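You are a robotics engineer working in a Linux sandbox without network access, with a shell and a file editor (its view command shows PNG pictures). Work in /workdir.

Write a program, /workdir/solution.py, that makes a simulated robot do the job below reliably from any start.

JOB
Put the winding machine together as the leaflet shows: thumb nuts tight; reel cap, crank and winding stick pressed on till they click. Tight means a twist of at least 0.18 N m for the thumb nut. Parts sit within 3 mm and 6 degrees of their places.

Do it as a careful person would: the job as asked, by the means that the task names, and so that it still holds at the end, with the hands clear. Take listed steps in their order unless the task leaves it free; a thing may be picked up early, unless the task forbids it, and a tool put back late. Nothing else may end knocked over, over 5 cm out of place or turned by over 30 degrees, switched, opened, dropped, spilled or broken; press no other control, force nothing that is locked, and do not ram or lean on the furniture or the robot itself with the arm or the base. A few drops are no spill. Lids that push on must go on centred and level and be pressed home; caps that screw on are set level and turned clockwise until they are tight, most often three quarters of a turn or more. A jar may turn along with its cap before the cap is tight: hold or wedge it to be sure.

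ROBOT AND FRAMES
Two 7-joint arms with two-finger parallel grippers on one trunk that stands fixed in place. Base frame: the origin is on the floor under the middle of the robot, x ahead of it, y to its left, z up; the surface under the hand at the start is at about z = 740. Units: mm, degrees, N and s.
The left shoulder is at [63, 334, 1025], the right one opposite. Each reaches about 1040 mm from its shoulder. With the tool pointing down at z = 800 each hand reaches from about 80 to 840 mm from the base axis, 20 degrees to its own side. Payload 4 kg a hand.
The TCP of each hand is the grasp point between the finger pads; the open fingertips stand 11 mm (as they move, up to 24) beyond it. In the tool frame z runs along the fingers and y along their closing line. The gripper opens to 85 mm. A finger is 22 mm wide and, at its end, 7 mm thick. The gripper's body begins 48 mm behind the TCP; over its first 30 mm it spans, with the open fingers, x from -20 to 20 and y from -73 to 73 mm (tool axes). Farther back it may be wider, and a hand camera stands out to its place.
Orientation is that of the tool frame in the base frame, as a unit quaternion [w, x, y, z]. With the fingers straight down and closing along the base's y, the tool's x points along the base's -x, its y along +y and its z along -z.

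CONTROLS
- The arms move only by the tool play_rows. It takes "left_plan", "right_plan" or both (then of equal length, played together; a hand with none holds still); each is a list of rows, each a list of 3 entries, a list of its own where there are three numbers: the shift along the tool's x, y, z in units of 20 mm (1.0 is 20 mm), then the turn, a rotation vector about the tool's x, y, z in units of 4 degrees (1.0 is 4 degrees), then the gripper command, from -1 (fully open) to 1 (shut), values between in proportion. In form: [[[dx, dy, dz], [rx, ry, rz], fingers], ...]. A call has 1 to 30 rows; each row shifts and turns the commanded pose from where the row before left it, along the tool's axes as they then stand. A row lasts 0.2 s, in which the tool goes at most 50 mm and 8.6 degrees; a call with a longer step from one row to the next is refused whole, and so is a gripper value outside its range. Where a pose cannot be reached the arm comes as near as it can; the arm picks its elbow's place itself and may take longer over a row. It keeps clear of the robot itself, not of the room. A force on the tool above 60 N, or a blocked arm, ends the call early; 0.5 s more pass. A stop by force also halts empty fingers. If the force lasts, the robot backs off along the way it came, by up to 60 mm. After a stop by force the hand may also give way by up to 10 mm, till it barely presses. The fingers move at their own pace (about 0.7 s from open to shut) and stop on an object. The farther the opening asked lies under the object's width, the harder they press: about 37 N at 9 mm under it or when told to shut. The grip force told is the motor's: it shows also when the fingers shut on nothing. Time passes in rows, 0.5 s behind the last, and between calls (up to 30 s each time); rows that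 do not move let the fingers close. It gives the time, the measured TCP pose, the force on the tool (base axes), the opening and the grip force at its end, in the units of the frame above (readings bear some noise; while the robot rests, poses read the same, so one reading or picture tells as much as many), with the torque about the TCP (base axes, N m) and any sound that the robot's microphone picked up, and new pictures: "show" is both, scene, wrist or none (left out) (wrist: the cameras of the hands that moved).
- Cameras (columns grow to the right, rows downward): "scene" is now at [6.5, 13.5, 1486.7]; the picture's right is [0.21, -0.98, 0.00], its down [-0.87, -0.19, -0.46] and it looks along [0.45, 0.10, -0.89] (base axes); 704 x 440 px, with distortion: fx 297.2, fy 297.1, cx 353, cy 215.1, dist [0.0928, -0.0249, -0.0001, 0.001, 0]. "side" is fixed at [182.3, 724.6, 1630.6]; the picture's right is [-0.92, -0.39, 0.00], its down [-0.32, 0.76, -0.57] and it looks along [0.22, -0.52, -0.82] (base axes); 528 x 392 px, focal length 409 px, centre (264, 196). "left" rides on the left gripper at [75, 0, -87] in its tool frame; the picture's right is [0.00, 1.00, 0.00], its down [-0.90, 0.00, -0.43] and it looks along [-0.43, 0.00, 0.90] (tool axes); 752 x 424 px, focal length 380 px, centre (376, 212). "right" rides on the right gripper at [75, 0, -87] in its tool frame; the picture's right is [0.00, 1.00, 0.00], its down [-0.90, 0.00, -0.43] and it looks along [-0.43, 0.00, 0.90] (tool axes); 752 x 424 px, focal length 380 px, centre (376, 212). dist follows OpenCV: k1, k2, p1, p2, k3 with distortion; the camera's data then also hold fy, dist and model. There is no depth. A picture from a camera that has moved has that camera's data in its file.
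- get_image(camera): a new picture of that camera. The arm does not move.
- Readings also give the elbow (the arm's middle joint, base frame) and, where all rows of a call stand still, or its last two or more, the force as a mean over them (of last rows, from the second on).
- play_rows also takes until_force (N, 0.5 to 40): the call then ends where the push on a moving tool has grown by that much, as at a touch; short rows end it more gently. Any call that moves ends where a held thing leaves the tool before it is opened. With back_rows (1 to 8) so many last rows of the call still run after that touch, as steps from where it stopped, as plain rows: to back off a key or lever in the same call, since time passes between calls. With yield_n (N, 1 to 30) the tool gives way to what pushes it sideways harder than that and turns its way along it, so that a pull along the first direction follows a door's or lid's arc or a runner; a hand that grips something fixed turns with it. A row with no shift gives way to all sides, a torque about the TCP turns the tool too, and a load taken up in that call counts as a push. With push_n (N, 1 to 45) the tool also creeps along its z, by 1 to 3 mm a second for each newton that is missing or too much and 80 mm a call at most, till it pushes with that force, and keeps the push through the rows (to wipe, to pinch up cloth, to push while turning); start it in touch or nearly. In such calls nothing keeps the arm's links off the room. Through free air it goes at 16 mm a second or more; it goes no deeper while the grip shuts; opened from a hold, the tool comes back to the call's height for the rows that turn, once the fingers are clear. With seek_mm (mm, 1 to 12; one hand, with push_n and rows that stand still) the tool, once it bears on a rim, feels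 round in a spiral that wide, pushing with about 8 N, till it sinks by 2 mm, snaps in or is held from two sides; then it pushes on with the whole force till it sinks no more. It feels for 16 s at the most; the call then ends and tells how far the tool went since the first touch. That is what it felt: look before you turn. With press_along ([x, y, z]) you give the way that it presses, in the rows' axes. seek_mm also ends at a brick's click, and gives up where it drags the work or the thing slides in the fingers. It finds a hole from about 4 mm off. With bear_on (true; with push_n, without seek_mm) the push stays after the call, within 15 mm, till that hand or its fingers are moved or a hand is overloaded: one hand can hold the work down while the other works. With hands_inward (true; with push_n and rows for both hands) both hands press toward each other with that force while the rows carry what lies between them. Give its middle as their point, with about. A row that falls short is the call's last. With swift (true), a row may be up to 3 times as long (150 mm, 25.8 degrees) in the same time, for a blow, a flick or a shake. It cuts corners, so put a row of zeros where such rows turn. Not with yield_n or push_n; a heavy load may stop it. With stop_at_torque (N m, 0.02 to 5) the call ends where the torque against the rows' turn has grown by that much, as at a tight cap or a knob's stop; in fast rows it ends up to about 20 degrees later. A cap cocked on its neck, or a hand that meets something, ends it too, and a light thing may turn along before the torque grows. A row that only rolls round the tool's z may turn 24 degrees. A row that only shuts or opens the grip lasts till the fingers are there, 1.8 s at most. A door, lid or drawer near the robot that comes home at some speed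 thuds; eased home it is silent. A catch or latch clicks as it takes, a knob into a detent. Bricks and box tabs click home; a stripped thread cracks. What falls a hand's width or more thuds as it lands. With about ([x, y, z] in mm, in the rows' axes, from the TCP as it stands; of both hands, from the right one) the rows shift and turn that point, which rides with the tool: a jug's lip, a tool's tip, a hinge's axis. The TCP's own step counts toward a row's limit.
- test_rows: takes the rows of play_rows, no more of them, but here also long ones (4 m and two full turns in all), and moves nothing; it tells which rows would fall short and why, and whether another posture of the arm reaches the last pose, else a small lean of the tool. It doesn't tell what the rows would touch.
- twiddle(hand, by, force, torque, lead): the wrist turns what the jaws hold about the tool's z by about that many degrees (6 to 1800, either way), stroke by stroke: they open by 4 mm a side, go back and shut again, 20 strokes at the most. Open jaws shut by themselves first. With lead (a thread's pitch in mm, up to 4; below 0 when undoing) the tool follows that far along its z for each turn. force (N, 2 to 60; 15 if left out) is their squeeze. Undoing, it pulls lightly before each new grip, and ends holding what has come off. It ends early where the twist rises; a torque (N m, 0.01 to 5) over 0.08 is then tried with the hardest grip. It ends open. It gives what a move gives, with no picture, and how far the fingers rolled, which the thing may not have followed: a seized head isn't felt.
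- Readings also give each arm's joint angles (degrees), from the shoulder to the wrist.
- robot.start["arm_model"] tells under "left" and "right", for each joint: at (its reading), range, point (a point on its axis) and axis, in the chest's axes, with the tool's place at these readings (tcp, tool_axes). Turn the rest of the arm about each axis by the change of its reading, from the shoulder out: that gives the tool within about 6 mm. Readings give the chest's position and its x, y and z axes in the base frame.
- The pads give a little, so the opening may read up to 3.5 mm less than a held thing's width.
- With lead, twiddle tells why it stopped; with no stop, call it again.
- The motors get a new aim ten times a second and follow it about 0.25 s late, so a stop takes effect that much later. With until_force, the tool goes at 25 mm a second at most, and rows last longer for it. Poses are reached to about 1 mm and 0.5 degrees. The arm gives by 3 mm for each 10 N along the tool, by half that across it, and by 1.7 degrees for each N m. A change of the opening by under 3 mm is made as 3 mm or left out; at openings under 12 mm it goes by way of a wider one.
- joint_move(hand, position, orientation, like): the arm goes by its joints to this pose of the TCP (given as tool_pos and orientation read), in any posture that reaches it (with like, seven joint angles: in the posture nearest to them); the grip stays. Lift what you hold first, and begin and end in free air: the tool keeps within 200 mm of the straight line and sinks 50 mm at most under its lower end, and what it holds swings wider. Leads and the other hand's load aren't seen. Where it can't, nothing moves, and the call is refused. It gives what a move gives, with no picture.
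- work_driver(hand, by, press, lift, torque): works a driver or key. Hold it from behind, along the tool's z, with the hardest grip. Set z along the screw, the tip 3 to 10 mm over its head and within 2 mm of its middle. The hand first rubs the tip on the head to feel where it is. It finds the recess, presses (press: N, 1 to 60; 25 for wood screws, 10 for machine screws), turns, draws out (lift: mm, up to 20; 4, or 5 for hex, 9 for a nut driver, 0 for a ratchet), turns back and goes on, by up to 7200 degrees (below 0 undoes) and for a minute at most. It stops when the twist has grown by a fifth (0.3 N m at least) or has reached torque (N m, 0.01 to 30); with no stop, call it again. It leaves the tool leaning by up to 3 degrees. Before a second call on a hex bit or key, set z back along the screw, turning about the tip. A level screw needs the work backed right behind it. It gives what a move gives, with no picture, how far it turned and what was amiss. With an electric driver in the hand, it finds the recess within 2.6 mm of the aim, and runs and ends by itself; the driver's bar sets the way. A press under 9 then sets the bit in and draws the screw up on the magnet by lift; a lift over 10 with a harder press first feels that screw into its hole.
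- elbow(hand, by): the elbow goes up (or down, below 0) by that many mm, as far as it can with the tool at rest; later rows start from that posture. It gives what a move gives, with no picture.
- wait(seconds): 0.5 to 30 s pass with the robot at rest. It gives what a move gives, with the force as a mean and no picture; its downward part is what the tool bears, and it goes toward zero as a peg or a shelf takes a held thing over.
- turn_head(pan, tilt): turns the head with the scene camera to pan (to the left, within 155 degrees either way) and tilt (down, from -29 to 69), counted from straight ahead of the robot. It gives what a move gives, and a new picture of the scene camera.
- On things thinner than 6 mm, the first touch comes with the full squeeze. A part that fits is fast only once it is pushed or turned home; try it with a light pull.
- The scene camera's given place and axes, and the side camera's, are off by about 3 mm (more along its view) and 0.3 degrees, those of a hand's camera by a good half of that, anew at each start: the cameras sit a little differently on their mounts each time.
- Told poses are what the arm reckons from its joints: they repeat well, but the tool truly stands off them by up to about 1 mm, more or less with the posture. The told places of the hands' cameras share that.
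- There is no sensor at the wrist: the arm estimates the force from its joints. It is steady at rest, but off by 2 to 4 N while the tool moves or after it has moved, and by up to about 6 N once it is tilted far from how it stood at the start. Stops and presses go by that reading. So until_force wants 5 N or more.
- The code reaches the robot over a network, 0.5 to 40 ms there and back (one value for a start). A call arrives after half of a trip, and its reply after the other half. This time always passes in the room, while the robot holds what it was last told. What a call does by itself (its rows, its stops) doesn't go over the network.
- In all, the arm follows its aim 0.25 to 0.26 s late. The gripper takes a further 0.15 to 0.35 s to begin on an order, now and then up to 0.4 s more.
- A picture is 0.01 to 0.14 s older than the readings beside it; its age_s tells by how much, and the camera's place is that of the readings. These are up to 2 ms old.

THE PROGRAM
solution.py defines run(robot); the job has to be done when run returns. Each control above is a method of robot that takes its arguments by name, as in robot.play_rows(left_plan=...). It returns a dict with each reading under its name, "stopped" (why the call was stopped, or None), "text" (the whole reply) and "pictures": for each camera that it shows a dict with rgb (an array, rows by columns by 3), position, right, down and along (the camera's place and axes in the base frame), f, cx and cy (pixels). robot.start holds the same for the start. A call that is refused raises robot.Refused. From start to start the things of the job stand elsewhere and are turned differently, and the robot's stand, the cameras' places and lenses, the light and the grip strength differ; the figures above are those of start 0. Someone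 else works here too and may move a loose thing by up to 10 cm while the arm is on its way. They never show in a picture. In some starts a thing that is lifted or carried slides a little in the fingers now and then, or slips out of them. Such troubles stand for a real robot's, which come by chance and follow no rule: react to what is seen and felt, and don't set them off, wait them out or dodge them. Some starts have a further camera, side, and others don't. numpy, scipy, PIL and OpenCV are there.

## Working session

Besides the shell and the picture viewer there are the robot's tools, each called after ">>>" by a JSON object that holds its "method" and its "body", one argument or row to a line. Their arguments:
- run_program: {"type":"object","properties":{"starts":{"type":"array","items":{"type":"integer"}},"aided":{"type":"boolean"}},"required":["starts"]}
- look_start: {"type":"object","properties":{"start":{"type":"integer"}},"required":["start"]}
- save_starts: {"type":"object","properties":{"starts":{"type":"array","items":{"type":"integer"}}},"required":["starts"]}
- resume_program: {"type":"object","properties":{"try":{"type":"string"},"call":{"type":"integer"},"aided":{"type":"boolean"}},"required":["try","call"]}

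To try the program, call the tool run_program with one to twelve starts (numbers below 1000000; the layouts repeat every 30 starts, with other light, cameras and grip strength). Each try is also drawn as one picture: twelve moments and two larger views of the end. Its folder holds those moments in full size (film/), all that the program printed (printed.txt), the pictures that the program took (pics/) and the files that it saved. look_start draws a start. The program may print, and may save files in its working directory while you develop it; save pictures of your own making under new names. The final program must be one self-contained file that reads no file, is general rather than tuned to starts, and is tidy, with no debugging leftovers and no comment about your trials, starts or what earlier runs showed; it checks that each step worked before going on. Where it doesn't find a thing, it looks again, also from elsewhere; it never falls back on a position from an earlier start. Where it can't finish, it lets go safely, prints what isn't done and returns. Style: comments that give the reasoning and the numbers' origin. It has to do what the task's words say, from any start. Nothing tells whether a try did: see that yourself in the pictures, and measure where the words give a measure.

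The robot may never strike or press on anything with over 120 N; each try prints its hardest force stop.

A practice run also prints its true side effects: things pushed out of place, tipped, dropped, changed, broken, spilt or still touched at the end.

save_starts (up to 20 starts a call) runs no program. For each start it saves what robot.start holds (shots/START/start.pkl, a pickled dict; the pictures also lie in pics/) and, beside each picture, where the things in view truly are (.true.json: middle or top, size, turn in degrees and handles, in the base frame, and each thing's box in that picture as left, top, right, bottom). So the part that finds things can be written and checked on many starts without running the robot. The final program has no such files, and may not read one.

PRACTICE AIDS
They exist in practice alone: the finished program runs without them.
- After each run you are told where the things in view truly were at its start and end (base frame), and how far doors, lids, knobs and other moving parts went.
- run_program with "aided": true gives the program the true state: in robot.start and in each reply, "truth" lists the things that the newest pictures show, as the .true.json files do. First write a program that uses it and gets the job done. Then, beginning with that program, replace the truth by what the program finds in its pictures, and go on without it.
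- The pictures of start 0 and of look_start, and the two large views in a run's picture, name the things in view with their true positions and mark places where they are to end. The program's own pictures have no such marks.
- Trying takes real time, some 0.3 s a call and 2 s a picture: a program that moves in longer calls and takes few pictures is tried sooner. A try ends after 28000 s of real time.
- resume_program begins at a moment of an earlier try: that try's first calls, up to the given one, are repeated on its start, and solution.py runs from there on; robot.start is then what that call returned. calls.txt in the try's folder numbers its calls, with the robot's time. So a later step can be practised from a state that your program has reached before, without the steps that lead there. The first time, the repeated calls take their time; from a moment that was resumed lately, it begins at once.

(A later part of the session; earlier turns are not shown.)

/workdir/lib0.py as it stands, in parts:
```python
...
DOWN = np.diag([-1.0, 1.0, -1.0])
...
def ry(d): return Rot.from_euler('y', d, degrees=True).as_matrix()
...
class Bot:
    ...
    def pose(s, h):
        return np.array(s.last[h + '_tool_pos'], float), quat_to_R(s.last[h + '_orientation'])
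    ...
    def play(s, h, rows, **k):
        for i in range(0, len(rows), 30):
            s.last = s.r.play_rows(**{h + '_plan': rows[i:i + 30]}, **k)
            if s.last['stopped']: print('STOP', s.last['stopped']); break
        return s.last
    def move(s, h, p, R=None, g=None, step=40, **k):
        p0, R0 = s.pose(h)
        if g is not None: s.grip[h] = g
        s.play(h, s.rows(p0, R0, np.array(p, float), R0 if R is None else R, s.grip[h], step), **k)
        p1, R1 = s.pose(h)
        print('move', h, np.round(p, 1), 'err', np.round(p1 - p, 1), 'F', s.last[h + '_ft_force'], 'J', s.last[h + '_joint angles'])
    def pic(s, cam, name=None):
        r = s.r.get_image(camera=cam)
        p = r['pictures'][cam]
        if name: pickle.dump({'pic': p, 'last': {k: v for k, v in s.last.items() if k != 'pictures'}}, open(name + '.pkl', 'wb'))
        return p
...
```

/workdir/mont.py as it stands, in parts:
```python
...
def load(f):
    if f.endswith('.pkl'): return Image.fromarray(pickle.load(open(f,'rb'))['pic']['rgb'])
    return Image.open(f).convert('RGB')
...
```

View /tmp/m2.png

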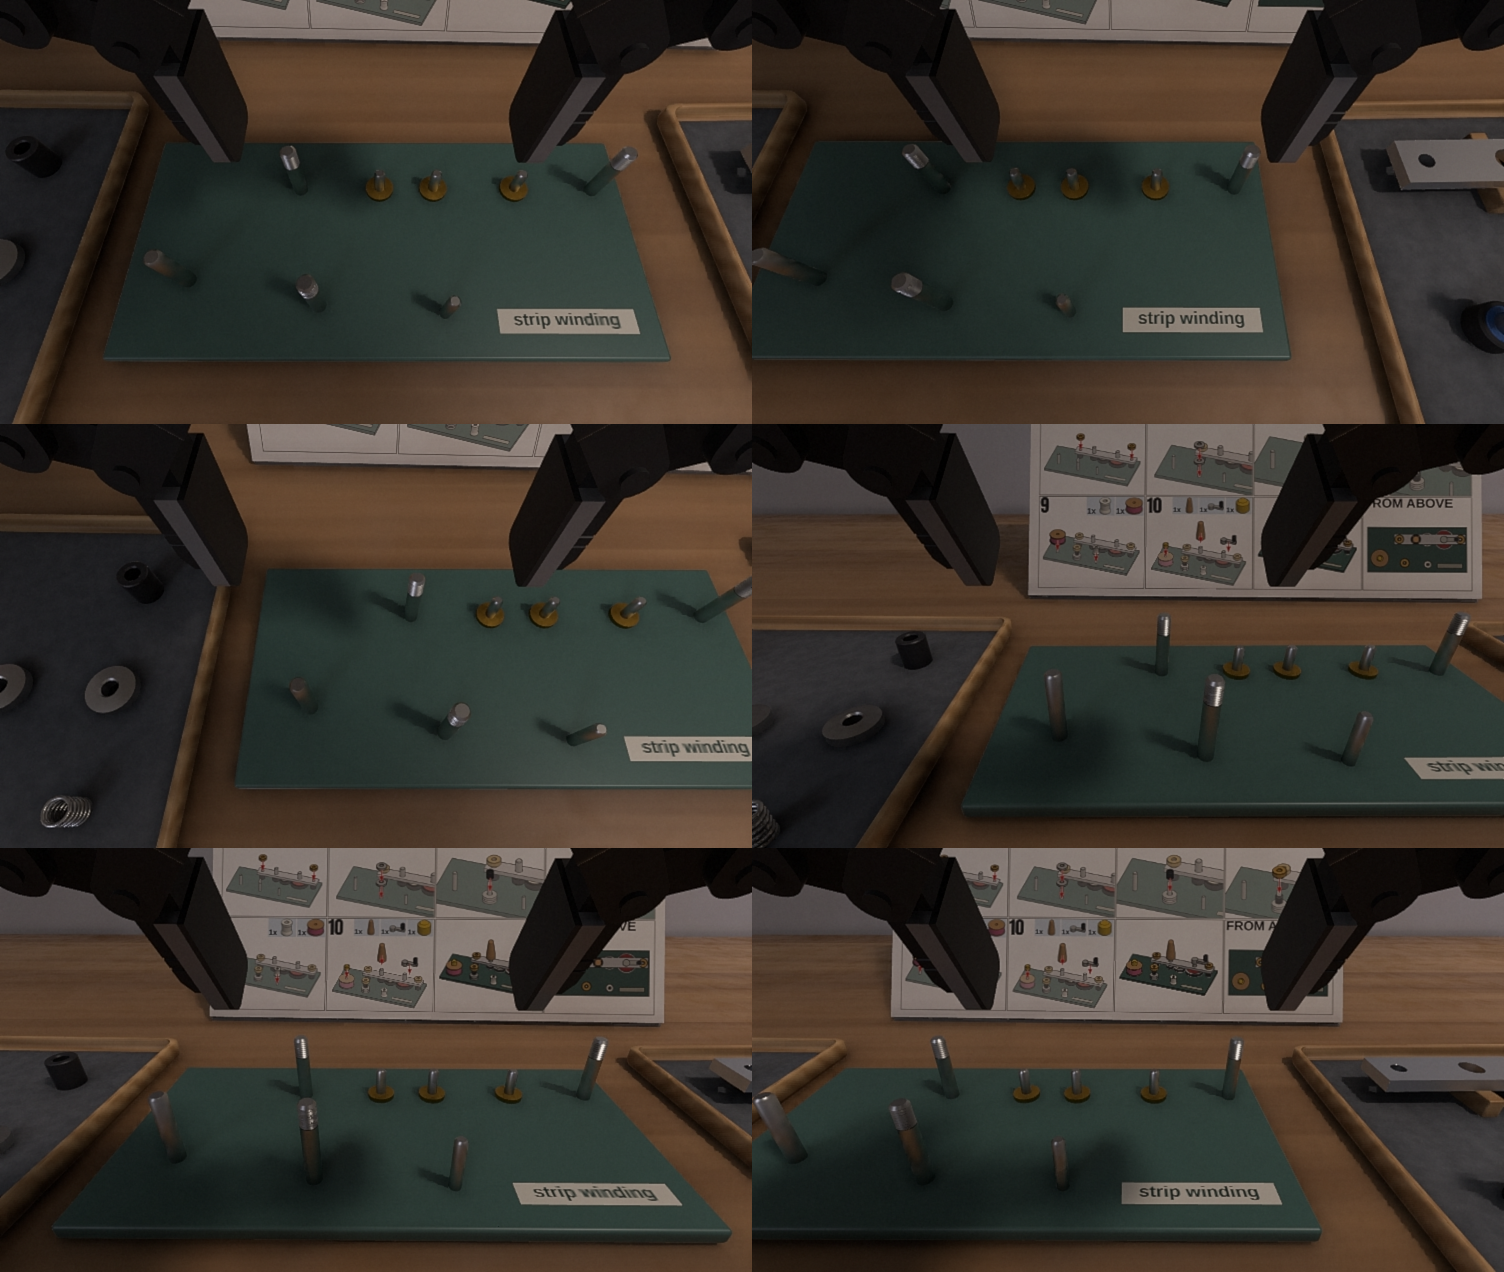

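View /tmp/m.png

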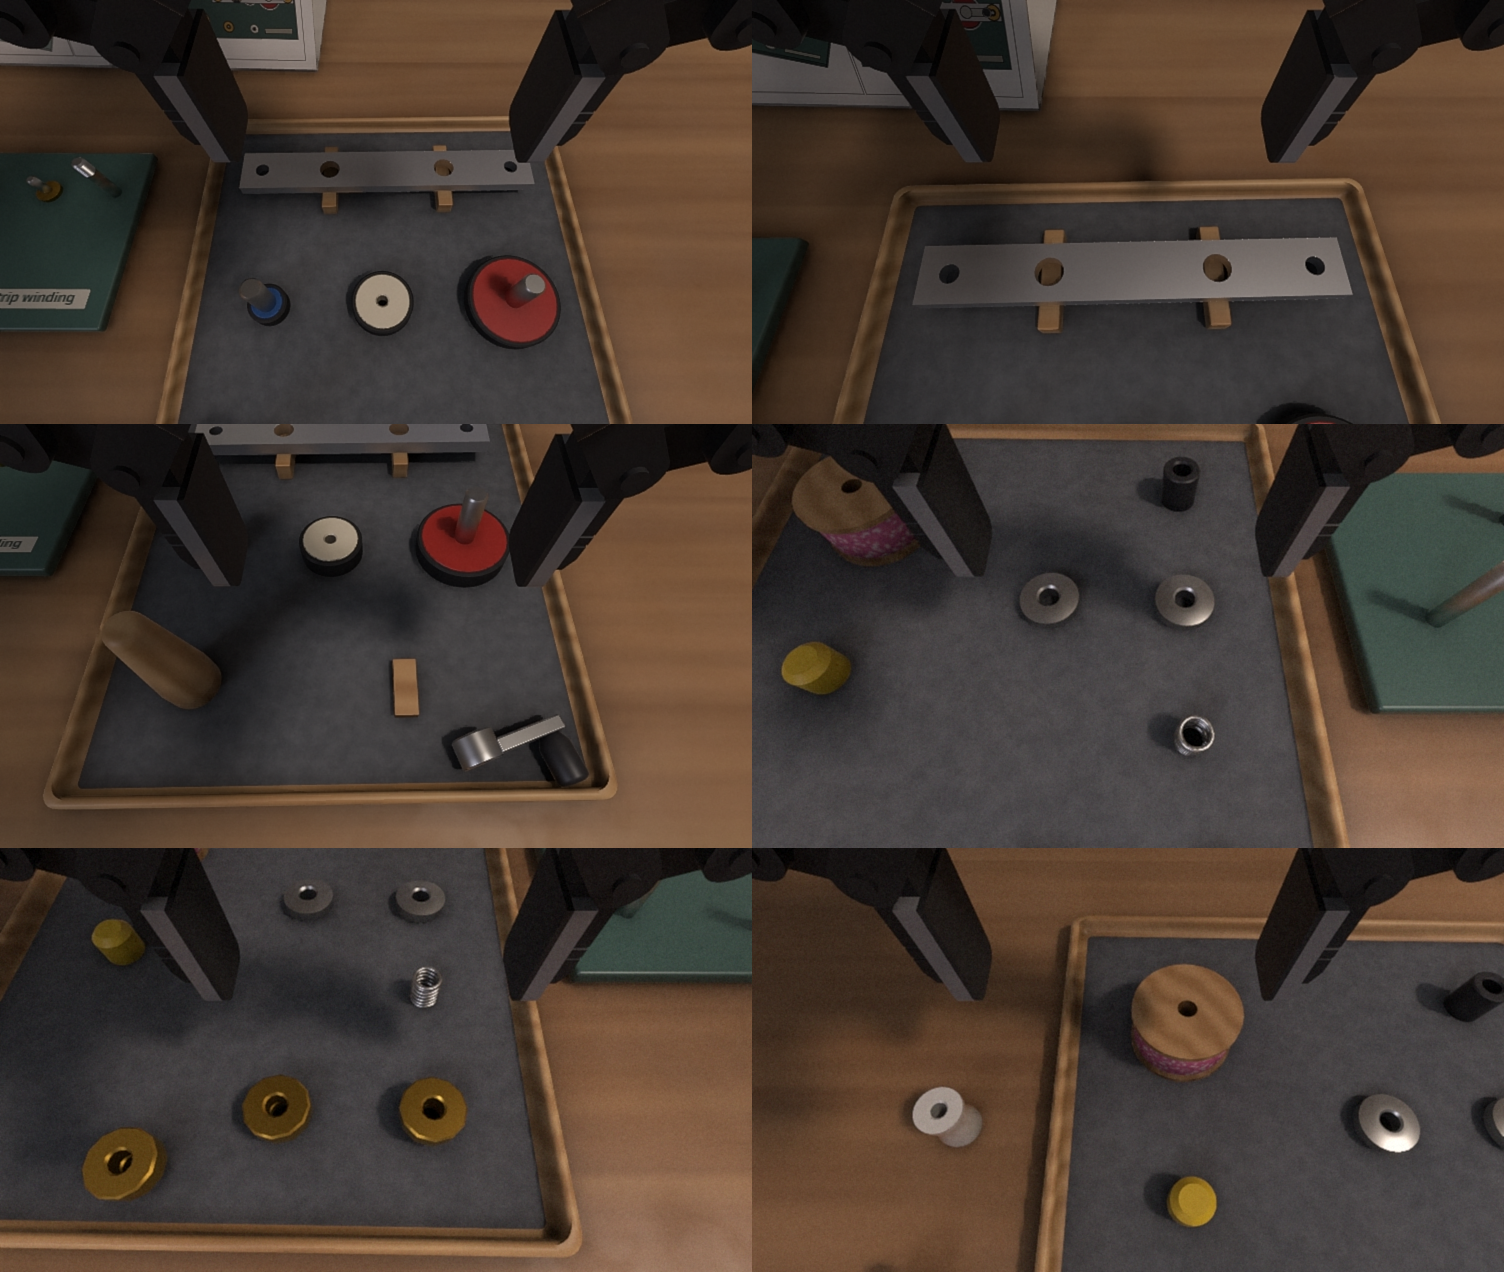

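```bash
cd /workdir; cat > geo.py <<'E'
import pickle,numpy as np,cv2
from PIL import Image, ImageDraw
def P(f): return pickle.load(open(f,'rb'))['pic']
def ray(p,u,v):
    return p['right']*(u-p['cx'])/p['f']+p['down']*(v-p['cy'])/p['f']+p['along']
def tri(obs):
    A=np.zeros((3,3));b=np.zeros(3)
    for p,u,v in obs:
        r=ray(p,u,v);r/=np.linalg.norm(r);M=np.eye(3)-np.outer(r,r);A+=M;b+=M@p['position']
    X=np.linalg.solve(A,b)
    return X,[round(float(np.linalg.norm(np.cross(X-p['position'],ray(p,u,v)/np.linalg.norm(ray(p,u,v))))),1) for p,u,v in obs]
E
python3 - <<'E'
from geo import *
B=[P(f'runs/003_start0/base{i}.pkl') for i in range(6)]
def o(l): 
    out=[]
    for x,y in l:
        i=(y//424)*2+x//752; out.append((B[i],751.5-x%752,423.5-y%424))
    return out
pts={'BL':[(105,357),(237,785),(964,805),(55,1227)],'BR':[(669,357),(1289,355),(731,1230),(1321,1229)],'TL':[(163,143),(267,570),(1031,646),(187,1068),(809,141)],'TR':[(604,144),(1250,143),(708,571),(1428,647),(592,1070),(1238,1069)],
'studL':[(289,151),(911,150),(416,579),(1164,615),(302,1038),(937,1038)],'studR':[(630,152),(1251,151),(1462,615),(601,1040),(1238,1040)],
'spin':[(380,173),(1015,172),(497,600),(1240,648),(382,1072),(1023,1071)],'idl':[(438,173),(1072,172),(555,600),(1293,648),(434,1072),(1076,1071)],'drv':[(522,174),(1157,173),(640,601),(1371,648),(513,1072),(1155,1072)],
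'wspin':[(379,187),(1021,186),(490,613),(1237,669),(381,1093),(1026,1092)],'widl':[(433,187),(1074,186),(544,614),(1287,669),(432,1093),(1077,1093)],'wdrv':[(513,188),(1155,187),(625,615),(1363,669),(508,1094),(1153,1093)],
'reel':[(152,258),(297,686),(1051,672),(158,1095),(765,1095)],'ten':[(306,284),(900,283),(462,711),(1215,677),(307,1102),(901,1102)],'rol':[(455,301),(1063,299),(601,730),(1366,714),(461,1139),(1058,1139)],
'lTL':[(497,309),(1123,307),(624,736),(1404,757),(512,1183),(1121,1182)],'lBR':[(640,334),(1264,332),(682,1205),(1282,1205)],'lTR':[(632,309),(1259,307),(661,1184),(1273,1183)],'lBL':[(501,334),(1123,332),(628,761),(1419,779),(520,1205),(1122,1204)]}
R={}
for k,l in pts.items(): R[k],e=tri(o(l)); print(k,R[k].round(1),e)
c=(R['BL']+R['BR']+R['TL']+R['TR'])/4; u=R['BR']-R['BL']+R['TR']-R['TL'];u[2]=0;u/=np.linalg.norm(u);v=np.cross([0,0,1],u)
print(c,u)
for k in R: d=R[k]-c; print(k,round(d@u,1),round(d@v,1),round(d[2],1))
E
```

```text
BL [411.2 197.7 746.4] [1.1, 0.9, 0.5, 1.3]
BR [411.3 -79.5 746.1] [0.1, 0.4, 0.4, 0.1]
TL [536.9 198.3 748.4] [1.2, 0.4, 1.7, 2.2, 2.7]
TR [536.  -79.1 747.3] [1.2, 2.4, 0.6, 1.7, 4.5, 1.7]
studL [505.7 109.  786. ] [0.3, 0.8, 1.2, 0.3, 1.4, 0.8]
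studR [505.6 -63.3 785.1] [0.4, 1.0, 0.5, 0.4, 0.7]
spin [505.9  62.4 763.7] [0.6, 0.8, 0.3, 0.3, 1.1, 0.5]
idl [505.7  30.5 763.9] [0.4, 0.9, 0.4, 0.5, 0.6, 0.4]
drv [505.3 -16.7 763.7] [0.5, 0.7, 0.5, 0.4, 0.4, 0.4]
wspin [505.3  62.7 749. ] [0.8, 1.0, 0.3, 0.5, 1.0, 0.5]
widl [505.1  31.  748.8] [0.6, 1.2, 0.7, 0.4, 0.8, 0.4]
wdrv [504.5 -16.3 748.9] [0.5, 0.5, 1.0, 0.6, 0.5, 0.2]
reel [450.4 164.2 784.5] [1.2, 1.7, 0.6, 1.2, 2.1]
ten [436.6  94.  791. ] [0.6, 1.0, 0.7, 0.9, 0.8, 1.9]
rol [432.6  29.4 774.9] [0.3, 0.3, 1.0, 0.8, 0.2, 0.7]
lTL [434.4   2.7 747.6] [0.1, 0.4, 0.6, 0.6, 0.4, 0.3]
lBR [422.3 -67.6 747.2] [0.3, 0.6, 0.3, 0.4]
lTR [434.9 -67.6 746.3] [0.4, 0.2, 0.7, 0.2]
lBL [422.5   2.6 746.6] [0.7, 0.1, 0.8, 1.2, 0.2, 0.9]
[473.85145094  59.37102618 747.0430167 ] [-0.00137635 -0.99999905  0.        ]
BL -138.3 -62.8 -0.7
BR 138.9 -62.4 -1.0
TL -139.0 62.8 1.4
TR 138.3 62.4 0.3
studL -49.7 31.7 38.9
studR 122.6 31.9 38.0
spin -3.1 32.1 16.7
idl 28.8 31.9 16.8
drv 76.0 31.5 16.7
wspin -3.3 31.4 1.9
widl 28.3 31.3 1.8
wdrv 75.6 30.7 1.8
reel -104.8 -23.6 37.5
ten -34.5 -37.3 44.0
rol 30.0 -41.2 27.9
lTL 56.8 -39.3 0.6
lBR 127.0 -51.4 0.2
lTR 127.0 -38.7 -0.7
lBL 56.8 -51.3 -0.4
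```

```bash
cd /workdir
python3 - <<'E'
import pickle,numpy as np,cv2,json,glob
def proj(p,X):
    d=X-p['position']; z=d@p['along']; x=d@p['right']/z; y=d@p['down']/z
    if 'dist' in p:
        k1,k2,p1,p2,k3=p['dist']; r2=x*x+y*y; s=1+k1*r2+k2*r2*r2+k3*r2**3
        x,y=x*s+2*p1*x*y+p2*(r2+2*x*x),y*s+p1*(r2+2*y*y)+2*p2*x*y
    return np.stack([x*p['f']+p['cx']-.5,y*p.get('fy',p['f'])+p['cy']-.5],-1)
xs=np.arange(900,200,-2.);ys=np.arange(700,-700,-2.)
G=np.stack([*np.meshgrid(xs,ys,indexing='ij'),np.full((len(xs),len(ys)),748.)],-1)
ims=[]
for s in range(30):
    d=pickle.load(open(f'shots/{s}/start.pkl','rb'))
    best=None
    for c in ('scene','side'):
        p=d['pictures'][c]; uv=proj(p,G).astype('float32')
        im=cv2.remap(p['rgb'],uv[...,0],uv[...,1],cv2.INTER_LINEAR)
        if c=='scene': ims.append(im)
        f=cv2.GaussianBlur(im.astype('float32'),(0,0),1.5)+5
        m=((f[...,1]/f[...,0]>1.15)&(f[...,1]/f[...,2]>0.95)).astype('uint8')
        m=cv2.morphologyEx(m,cv2.MORPH_CLOSE,np.ones((7,7)))
        n,lab,st,_=cv2.connectedComponentsWithStats(m)
        if n<2: continue
        k=1+np.argmax(st[1:,4]); pts=G[lab==k][:,:2].astype('float32')
        r=cv2.minAreaRect(pts)
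        sc=abs(max(r[1])-280)+abs(min(r[1])-126)
        if best is None or sc<best[0]: best=(sc,r,c)
    (cx,cy),(w,h),a=best[1]
    if w<h: a+=90
    a=(a+180)%180-180
    u=np.array([np.cos(np.radians(a)),np.sin(np.radians(a))]); v=np.array([-u[1],u[0]])
    pins={'sL':(-50,32),'sR':(122,32),'sp':(-3.5,32),'reel':(-105,-24),'ten':(-35,-37),'rol':(30,-41)}
    print(s,best[2][:2],round(cx),round(cy),round(a),int(best[0]),' '.join(f"{k}:{np.hypot(*(np.array([cx,cy])+u*q[0]+v*q[1]-[63,334])):.0f}/{np.hypot(*(np.array([cx,cy])+u*q[0]+v*q[1]-[63,-334])):.0f}" for k,q in pins.items()), [ (c,d['pictures'][c]['f'],'dist' in d['pictures'][c]) for c in ('left','right') if d['pictures'][c]['f']!=380 or 'dist' in d['pictures'][c]])
W=np.vstack([np.hstack(ims[i*3:i*3+3]) for i in range(5)]);cv2.imwrite('/tmp/m.png',W[...,::-1])
E
```

```text
0 si 477 66 -90 16 sL:496/634 sR:592/526 sp:519/601 reel:423/638 ten:443/576 rol:477/525 []
1 si 674 -41 -90 4 sL:720/729 sR:813/665 sp:743/708 reel:646/709 ten:667/661 rol:699/628 []
2 sc 526 61 -90 8 sL:543/666 sR:633/565 sp:564/635 reel:470/665 ten:488/605 rol:520/558 []
3 si 674 -95 -90 8 sL:746/705 sR:847/654 sp:771/687 reel:670/680 ten:696/636 rol:732/607 []
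4 sc 525 -43 -90 6 sL:592/600 sR:702/522 sp:619/575 reel:516/590 ten:546/536 rol:586/495 []
5 si 624 67 -90 4 sL:631/745 sR:709/655 sp:649/718 reel:561/738 ten:573/682 rol:599/639 []
6 sc 525 13 -91 3 sL:564/635 sR:663/542 sp:588/606 reel:489/631 ten:513/573 rol:548/528 []
7 sc 575 104 -90 8 sL:573/731 sR:648/629 sp:589/701 reel:504/730 ten:513/670 rol:538/623 []
8 si 522 117 -90 8 sL:519/701 sR:597/591 sp:535/669 reel:449/706 ten:460/644 rol:486/593 []
9 si 578 63 -90 4 sL:590/706 sR:674/612 sp:609/678 reel:518/702 ten:533/644 rol:561/599 []
10 sc 572 14 -90 10 sL:605/672 sR:699/586 sp:627/645 reel:531/664 ten:551/608 rol:584/566 []
11 sc 677 -92 -90 12 sL:747/709 sR:847/657 sp:772/691 reel:672/684 ten:697/640 rol:732/611 []
12 si 473 -40 -90 12 sL:548/560 sR:664/474 sp:577/533 reel:470/555 ten:504/497 rol:547/454 []
13 sc 526 59 -90 8 sL:544/664 sR:635/564 sp:565/634 reel:471/664 ten:489/604 rol:521/557 []
14 sc 571 -90 -89 5 sL:657/615 sR:769/555 sp:684/595 reel:579/596 ten:611/548 rol:652/514 []
15 si 582 -44 -90 2 sL:641/647 sR:744/576 sp:666/624 reel:565/633 ten:592/581 rol:628/544 []
16 sc 520 4 -90 6 sL:563/624 sR:666/535 sp:588/596 reel:488/619 ten:513/562 rol:550/518 []
17 sc 518 110 -90 6 sL:517/694 sR:597/584 sp:535/661 reel:447/698 ten:459/636 rol:486/585 []
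18 sc 667 -37 -90 10 sL:712/725 sR:805/660 sp:735/703 reel:638/706 ten:659/657 rol:691/623 []
19 si 474 18 -90 6 sL:517/598 sR:623/499 sp:542/568 reel:441/599 ten:468/538 rol:507/490 []
20 si 625 112 -90 0 sL:618/774 sR:686/677 sp:633/745 reel:551/770 ten:557/712 rol:579/667 []
21 sc 531 63 -90 6 sL:547/671 sR:636/571 sp:567/641 reel:474/670 ten:491/610 rol:522/563 []
22 sc 576 11 -90 8 sL:610/673 sR:704/589 sp:632/647 reel:535/665 ten:556/609 rol:589/567 []
23 si 623 18 -90 14 sL:650/716 sR:736/634 sp:670/691 reel:577/705 ten:594/651 rol:623/611 []
24 si 576 9 -90 4 sL:610/672 sR:705/588 sp:633/646 reel:536/663 ten:557/608 rol:591/566 []
25 si 529 106 -90 8 sL:529/699 sR:609/591 sp:546/667 reel:459/702 ten:470/640 rol:497/591 []
26 si 581 15 -90 6 sL:612/679 sR:705/595 sp:634/653 reel:538/671 ten:559/615 rol:591/574 []
27 si 573 116 -90 0 sL:567/737 sR:640/634 sp:583/707 reel:499/738 ten:507/677 rol:531/630 []
28 sc 522 14 -90 10 sL:560/632 sR:661/541 sp:584/604 reel:485/628 ten:509/570 rol:545/525 []
29 sc 522 -39 -90 16 sL:588/600 sR:697/521 sp:615/575 reel:511/591 ten:541/536 rol:581/495 []
```

View /tmp/m.png

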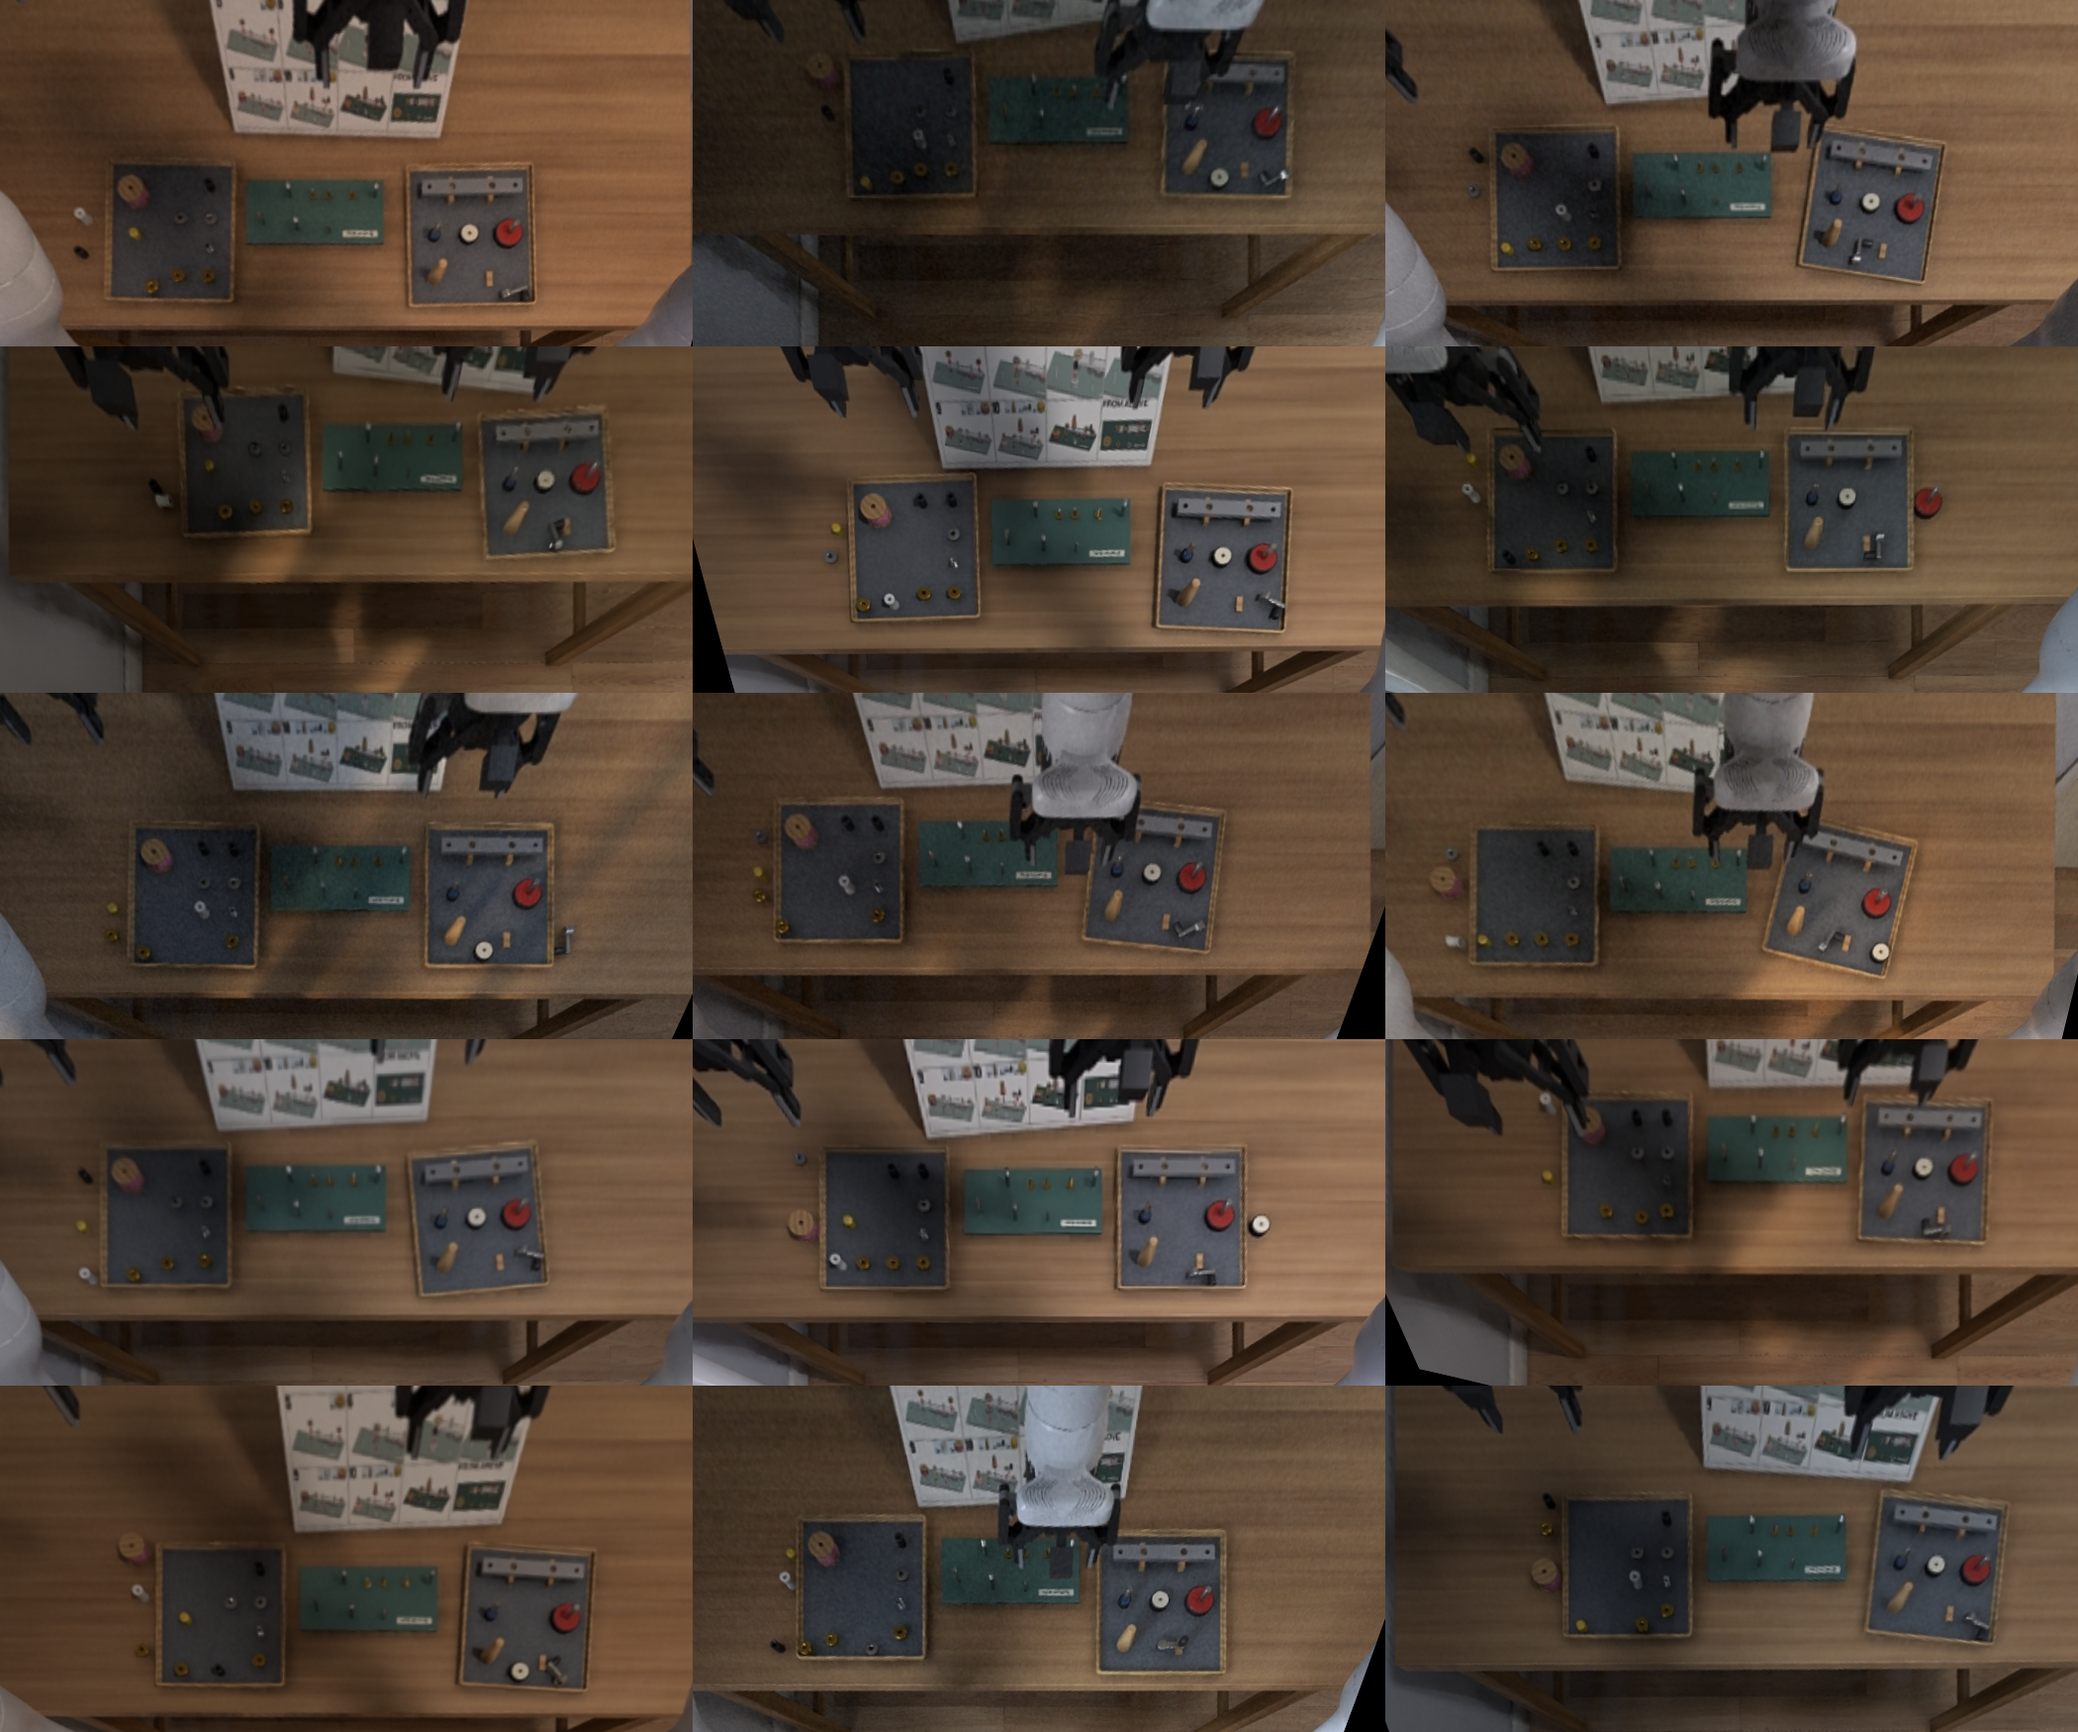

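```bash
cd /workdir
cat lib0.py > solution.py; cat >> solution.py <<'E'

def run(robot):
    b = Bot(robot)
    h = 'right'
    def rep(tag):
        l = b.last
        p, R = b.pose(h)
        print(tag, 't', l['t'], p, np.degrees(Rot.from_matrix(R @ DOWN.T).as_rotvec()).round(2), 'F', l[h + '_ft_force'], 'w', l[h + '_grip_width'], l[h + '_finger_force'], l['stopped'])
    Z = lambda n, g: [[[0, 0, 0], [0, 0, 0], g]] * n
    b.move(h, [450, -250, 900], DOWN); rep('arr')
    for i in range(3):
        b.last = robot.wait(seconds=0.5); rep('wait')
    for i in range(3):
        b.play(h, Z(1, -1)); rep('zero')
    for d in (0.2, 0.2, 0.2, 0.5, -0.5, -0.2, -0.2):
        b.play(h, [[[d / 20, 0, 0], [0, 0, 0], -1]]); rep(f'dx{d}')
    for p in ([500, -200, 850], [400, -100, 900], [350, 50, 850]):
        b.move(h, p, DOWN); rep('arr')
        b.last = robot.wait(seconds=0.5); rep('wait')
        b.move(h, p, DOWN); rep('again')
        b.move(h, p, DOWN); rep('again')
    # fingertip reach against the bare table in front of the base
    for g in (-1, -0.5, 0, 0.4, 0.8, 1):
        b.move(h, [350, 50, 775], DOWN, g=g); b.play(h, Z(4, g)); rep(f'g{g}')
        b.pic(h, f'fing{g}')
        b.play(h, [[[0, 0, 0.05], [0, 0, 0], g]] * 30, until_force=5); rep('touch')
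        if g == 0: print(b.last['text'])
        b.last = robot.wait(seconds=0.5); rep('wait')
        b.play(h, Z(1, g)); rep('zero')
    b.move(h, [350, 50, 900], DOWN, g=-1)
    print(robot.test_rows(right_plan=[[[-18, 0, 0], [0, 0, 0], -1]]))
    print({k: v for k, v in b.last.items() if k not in ('text', 'pictures')})
    # side view of the fingers from the other hand
    b.move(h, [400, 0, 900], DOWN, g=0.2); b.play(h, Z(4, .2))
    b.last = robot.turn_head(pan=0, tilt=55)
    for g in (0.2, 0.8):
        b.move(h, [300, 0, 1200], ry(-60) @ DOWN, g=g); b.play(h, Z(4, g)); b.pic('scene', f'side{g}')
E
```

```text
(no output)
```

>>> {"method": "run_program", "body": {
  "starts": [0]
}}

```text
start 0: the program ran to its end; ended at 87 s after 73 calls; force stops 0; side effects: none; picture: runs/004_start0/film.png
truly, at the start (base frame, mm): drive wheel middle [430.0, -332.0, 768.0], turned -89.0 degrees; idler wheel middle [429.0, -252.0, 752.0], turned -89.0 degrees; spindle wheel middle [427.0, -182.0, 768.0], turned -89.0 degrees; spacer sleeve middle [392.0, 534.0, 750.0], turned 127.0 degrees; spacer sleeve middle [526.0, 272.0, 755.0], turned -91.0 degrees; bridge bar middle [519.0, -255.0, 761.0], turned -89.0 degrees; tension disc middle [462.0, 333.0, 749.0], turned -91.0 degrees; tension disc middle [461.0, 273.0, 749.0], turned -91.0 degrees; tension spring middle [401.0, 274.0, 753.0], turned -91.0 degrees; strip reel middle [509.0, 422.0, 758.0], turned -91.0 degrees; guide roller middle [463.0, 528.0, 752.0], turned 5.0 degrees; thumb nut middle [321.0, 388.0, 752.0], turned 74.0 degrees; thumb nut middle [342.0, 335.0, 752.0], turned -91.0 degrees; thumb nut middle [341.0, 275.0, 752.0], turned -91.0 degrees; reel cap middle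 [429.0, 424.0, 753.0], turned -91.0 degrees; hand crank middle [303.0, -346.0, 754.0], turned -69.0 degrees
truly, at the end (base frame, mm): drive wheel middle [430.0, -332.0, 768.0], turned -89.0 degrees; idler wheel middle [429.0, -252.0, 752.0], turned -89.0 degrees; spindle wheel middle [427.0, -182.0, 768.0], turned -89.0 degrees; spacer sleeve middle [392.0, 534.0, 750.0], turned 127.0 degrees; spacer sleeve middle [526.0, 272.0, 755.0], turned -91.0 degrees; bridge bar middle [519.0, -255.0, 761.0], turned -89.0 degrees; tension disc middle [462.0, 333.0, 749.0], turned -91.0 degrees; tension disc middle [461.0, 273.0, 749.0], turned -91.0 degrees; tension spring middle [401.0, 274.0, 753.0], turned -91.0 degrees; strip reel middle [509.0, 422.0, 758.0], turned -91.0 degrees; guide roller middle [463.0, 528.0, 752.0], turned 5.0 degrees; thumb nut middle [321.0, 388.0, 752.0], turned 74.0 degrees; thumb nut middle [342.0, 335.0, 752.0], turned -91.0 degrees; thumb nut middle [341.0, 275.0, 752.0], turned -91.0 degrees; reel cap middle [429.0, 424.0, 753.0], turned -91.0 degrees; hand crank middle [303.0, -346.0, 754.0], turned -69.0 degrees
  -0.11] F [-1.9, 2.2, 0.6] w 0.0 30.2 None
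STOP stopped in row 14 (right hand): the force on the tool changed by as much as was asked; the commanded pose now lies on the row's line, as far along as the tool got
touch t 72.2 [349.5  49.3 763.9] [ 0.    0.   -0.11] F [-2.9, 1.9, 2.6] w 0.0 30.2 stopped in row 14 (right hand): the force on the tool changed by as much as was asked; the commanded pose now lies on the row's line, as far along as the tool got
wait t 73.2 [349.6  49.4 764. ] [ 0.    0.   -0.11] F [-2.8, 2.1, 2.1] w 0.0 29.5 None
zero t 73.9 [349.6  49.4 764. ] [ 0.    0.   -0.11] F [-2.8, 2.1, 2.2] w 0.0 29.2 None
move right [350  50 900] err [0.2 0.4 0.7] F [-2.1, 0.2, 0.2] J [47.2, 31.5, -8.2, 92.5, 5.3, 56.3, 122.9]
{'stopped': None, 'text': 'right hand would fall short: row 1 (row 1: joint 4 at its end (1 is at the shoulder); short by 47.0 mm and 0.0 degrees; no clear posture reaches the last pose from here; it does with the tool turned by [21.0, -21.0, 0.0] degrees about the base axes)', 'right hand would fall short': 'row 1 (row 1: joint 4 at its end (1 is at the shoulder); short by 47.0 mm and 0.0 degrees; no clear posture reaches the last pose from here; it does with the tool turned by [21.0, -21.0, 0.0] degrees about the base axes)', 'pictures': {}}
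{'stopped': None, 't': 75.4, 'left_tool_pos': [486.0, 396.3, 1109.8], 'left_orientation': [0.0, 0.0, 1.0, 0.0], 'left_ft_force': [-0.1, -0.1, -0.4], 'left_torque': [0.03, -0.08, 0.14], 'left_grip_width': 85.2, 'left_finger_force': 0.1, 'left_joint angles': [34.8, 25.5, 71.1, 77.2, -24.1, 93.6, -147.2], 'left_elbow': [219.1, 231.0, 1402.2], 'right_tool_pos': [350.2, 50.4, 900.7], 'right_orientation': [0.001, -0.001, 1.0, -0.001], 'right_ft_force': [-2.1, 0.2, 0.2], 'right_torque': [0.08, -0.32, -0.11], 'right_grip_width': 85.2, 'right_finger_force': 0.0, 'right_joint angles': [47.2, 31.5, -8.2, 92.5, 5.3, 56.3, 122.9], 'right_elbow': [212.9, -172.9, 1384.0], "right joints allow a turn about the tool's z of": [360.0, -100.0], 'chest position': [0.1, -0.1, 1024.7], 'chest axes': [[1.0, 0.0, 0.0], [0.0, 1.0, 0.0], [0.0, 0.0, 1.0]], 'head pan, tilt': [12.1, 62.3]}
move right [400   0 900] err [-0.5 -0.  -0.9] F [-1.6, 1.6, 1.0] J [38.3, 31.1, -8.6, 93.8, 5.3, 55.5, 131.5]
move right [ 300    0 1200] err [ 1.4  0.8 -1.1] F [-1.6, -0.6, 2.6] J [79.9, 4.9, -15.6, 101.7, 60.6, 86.9, 72.7]
move right [ 300    0 1200] err [ 0.1 -0.4 -0.3] F [-1.4, 0.1, 2.1] J [80.2, 4.7, -15.8, 102.3, 61.1, 87.0, 72.8]
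```

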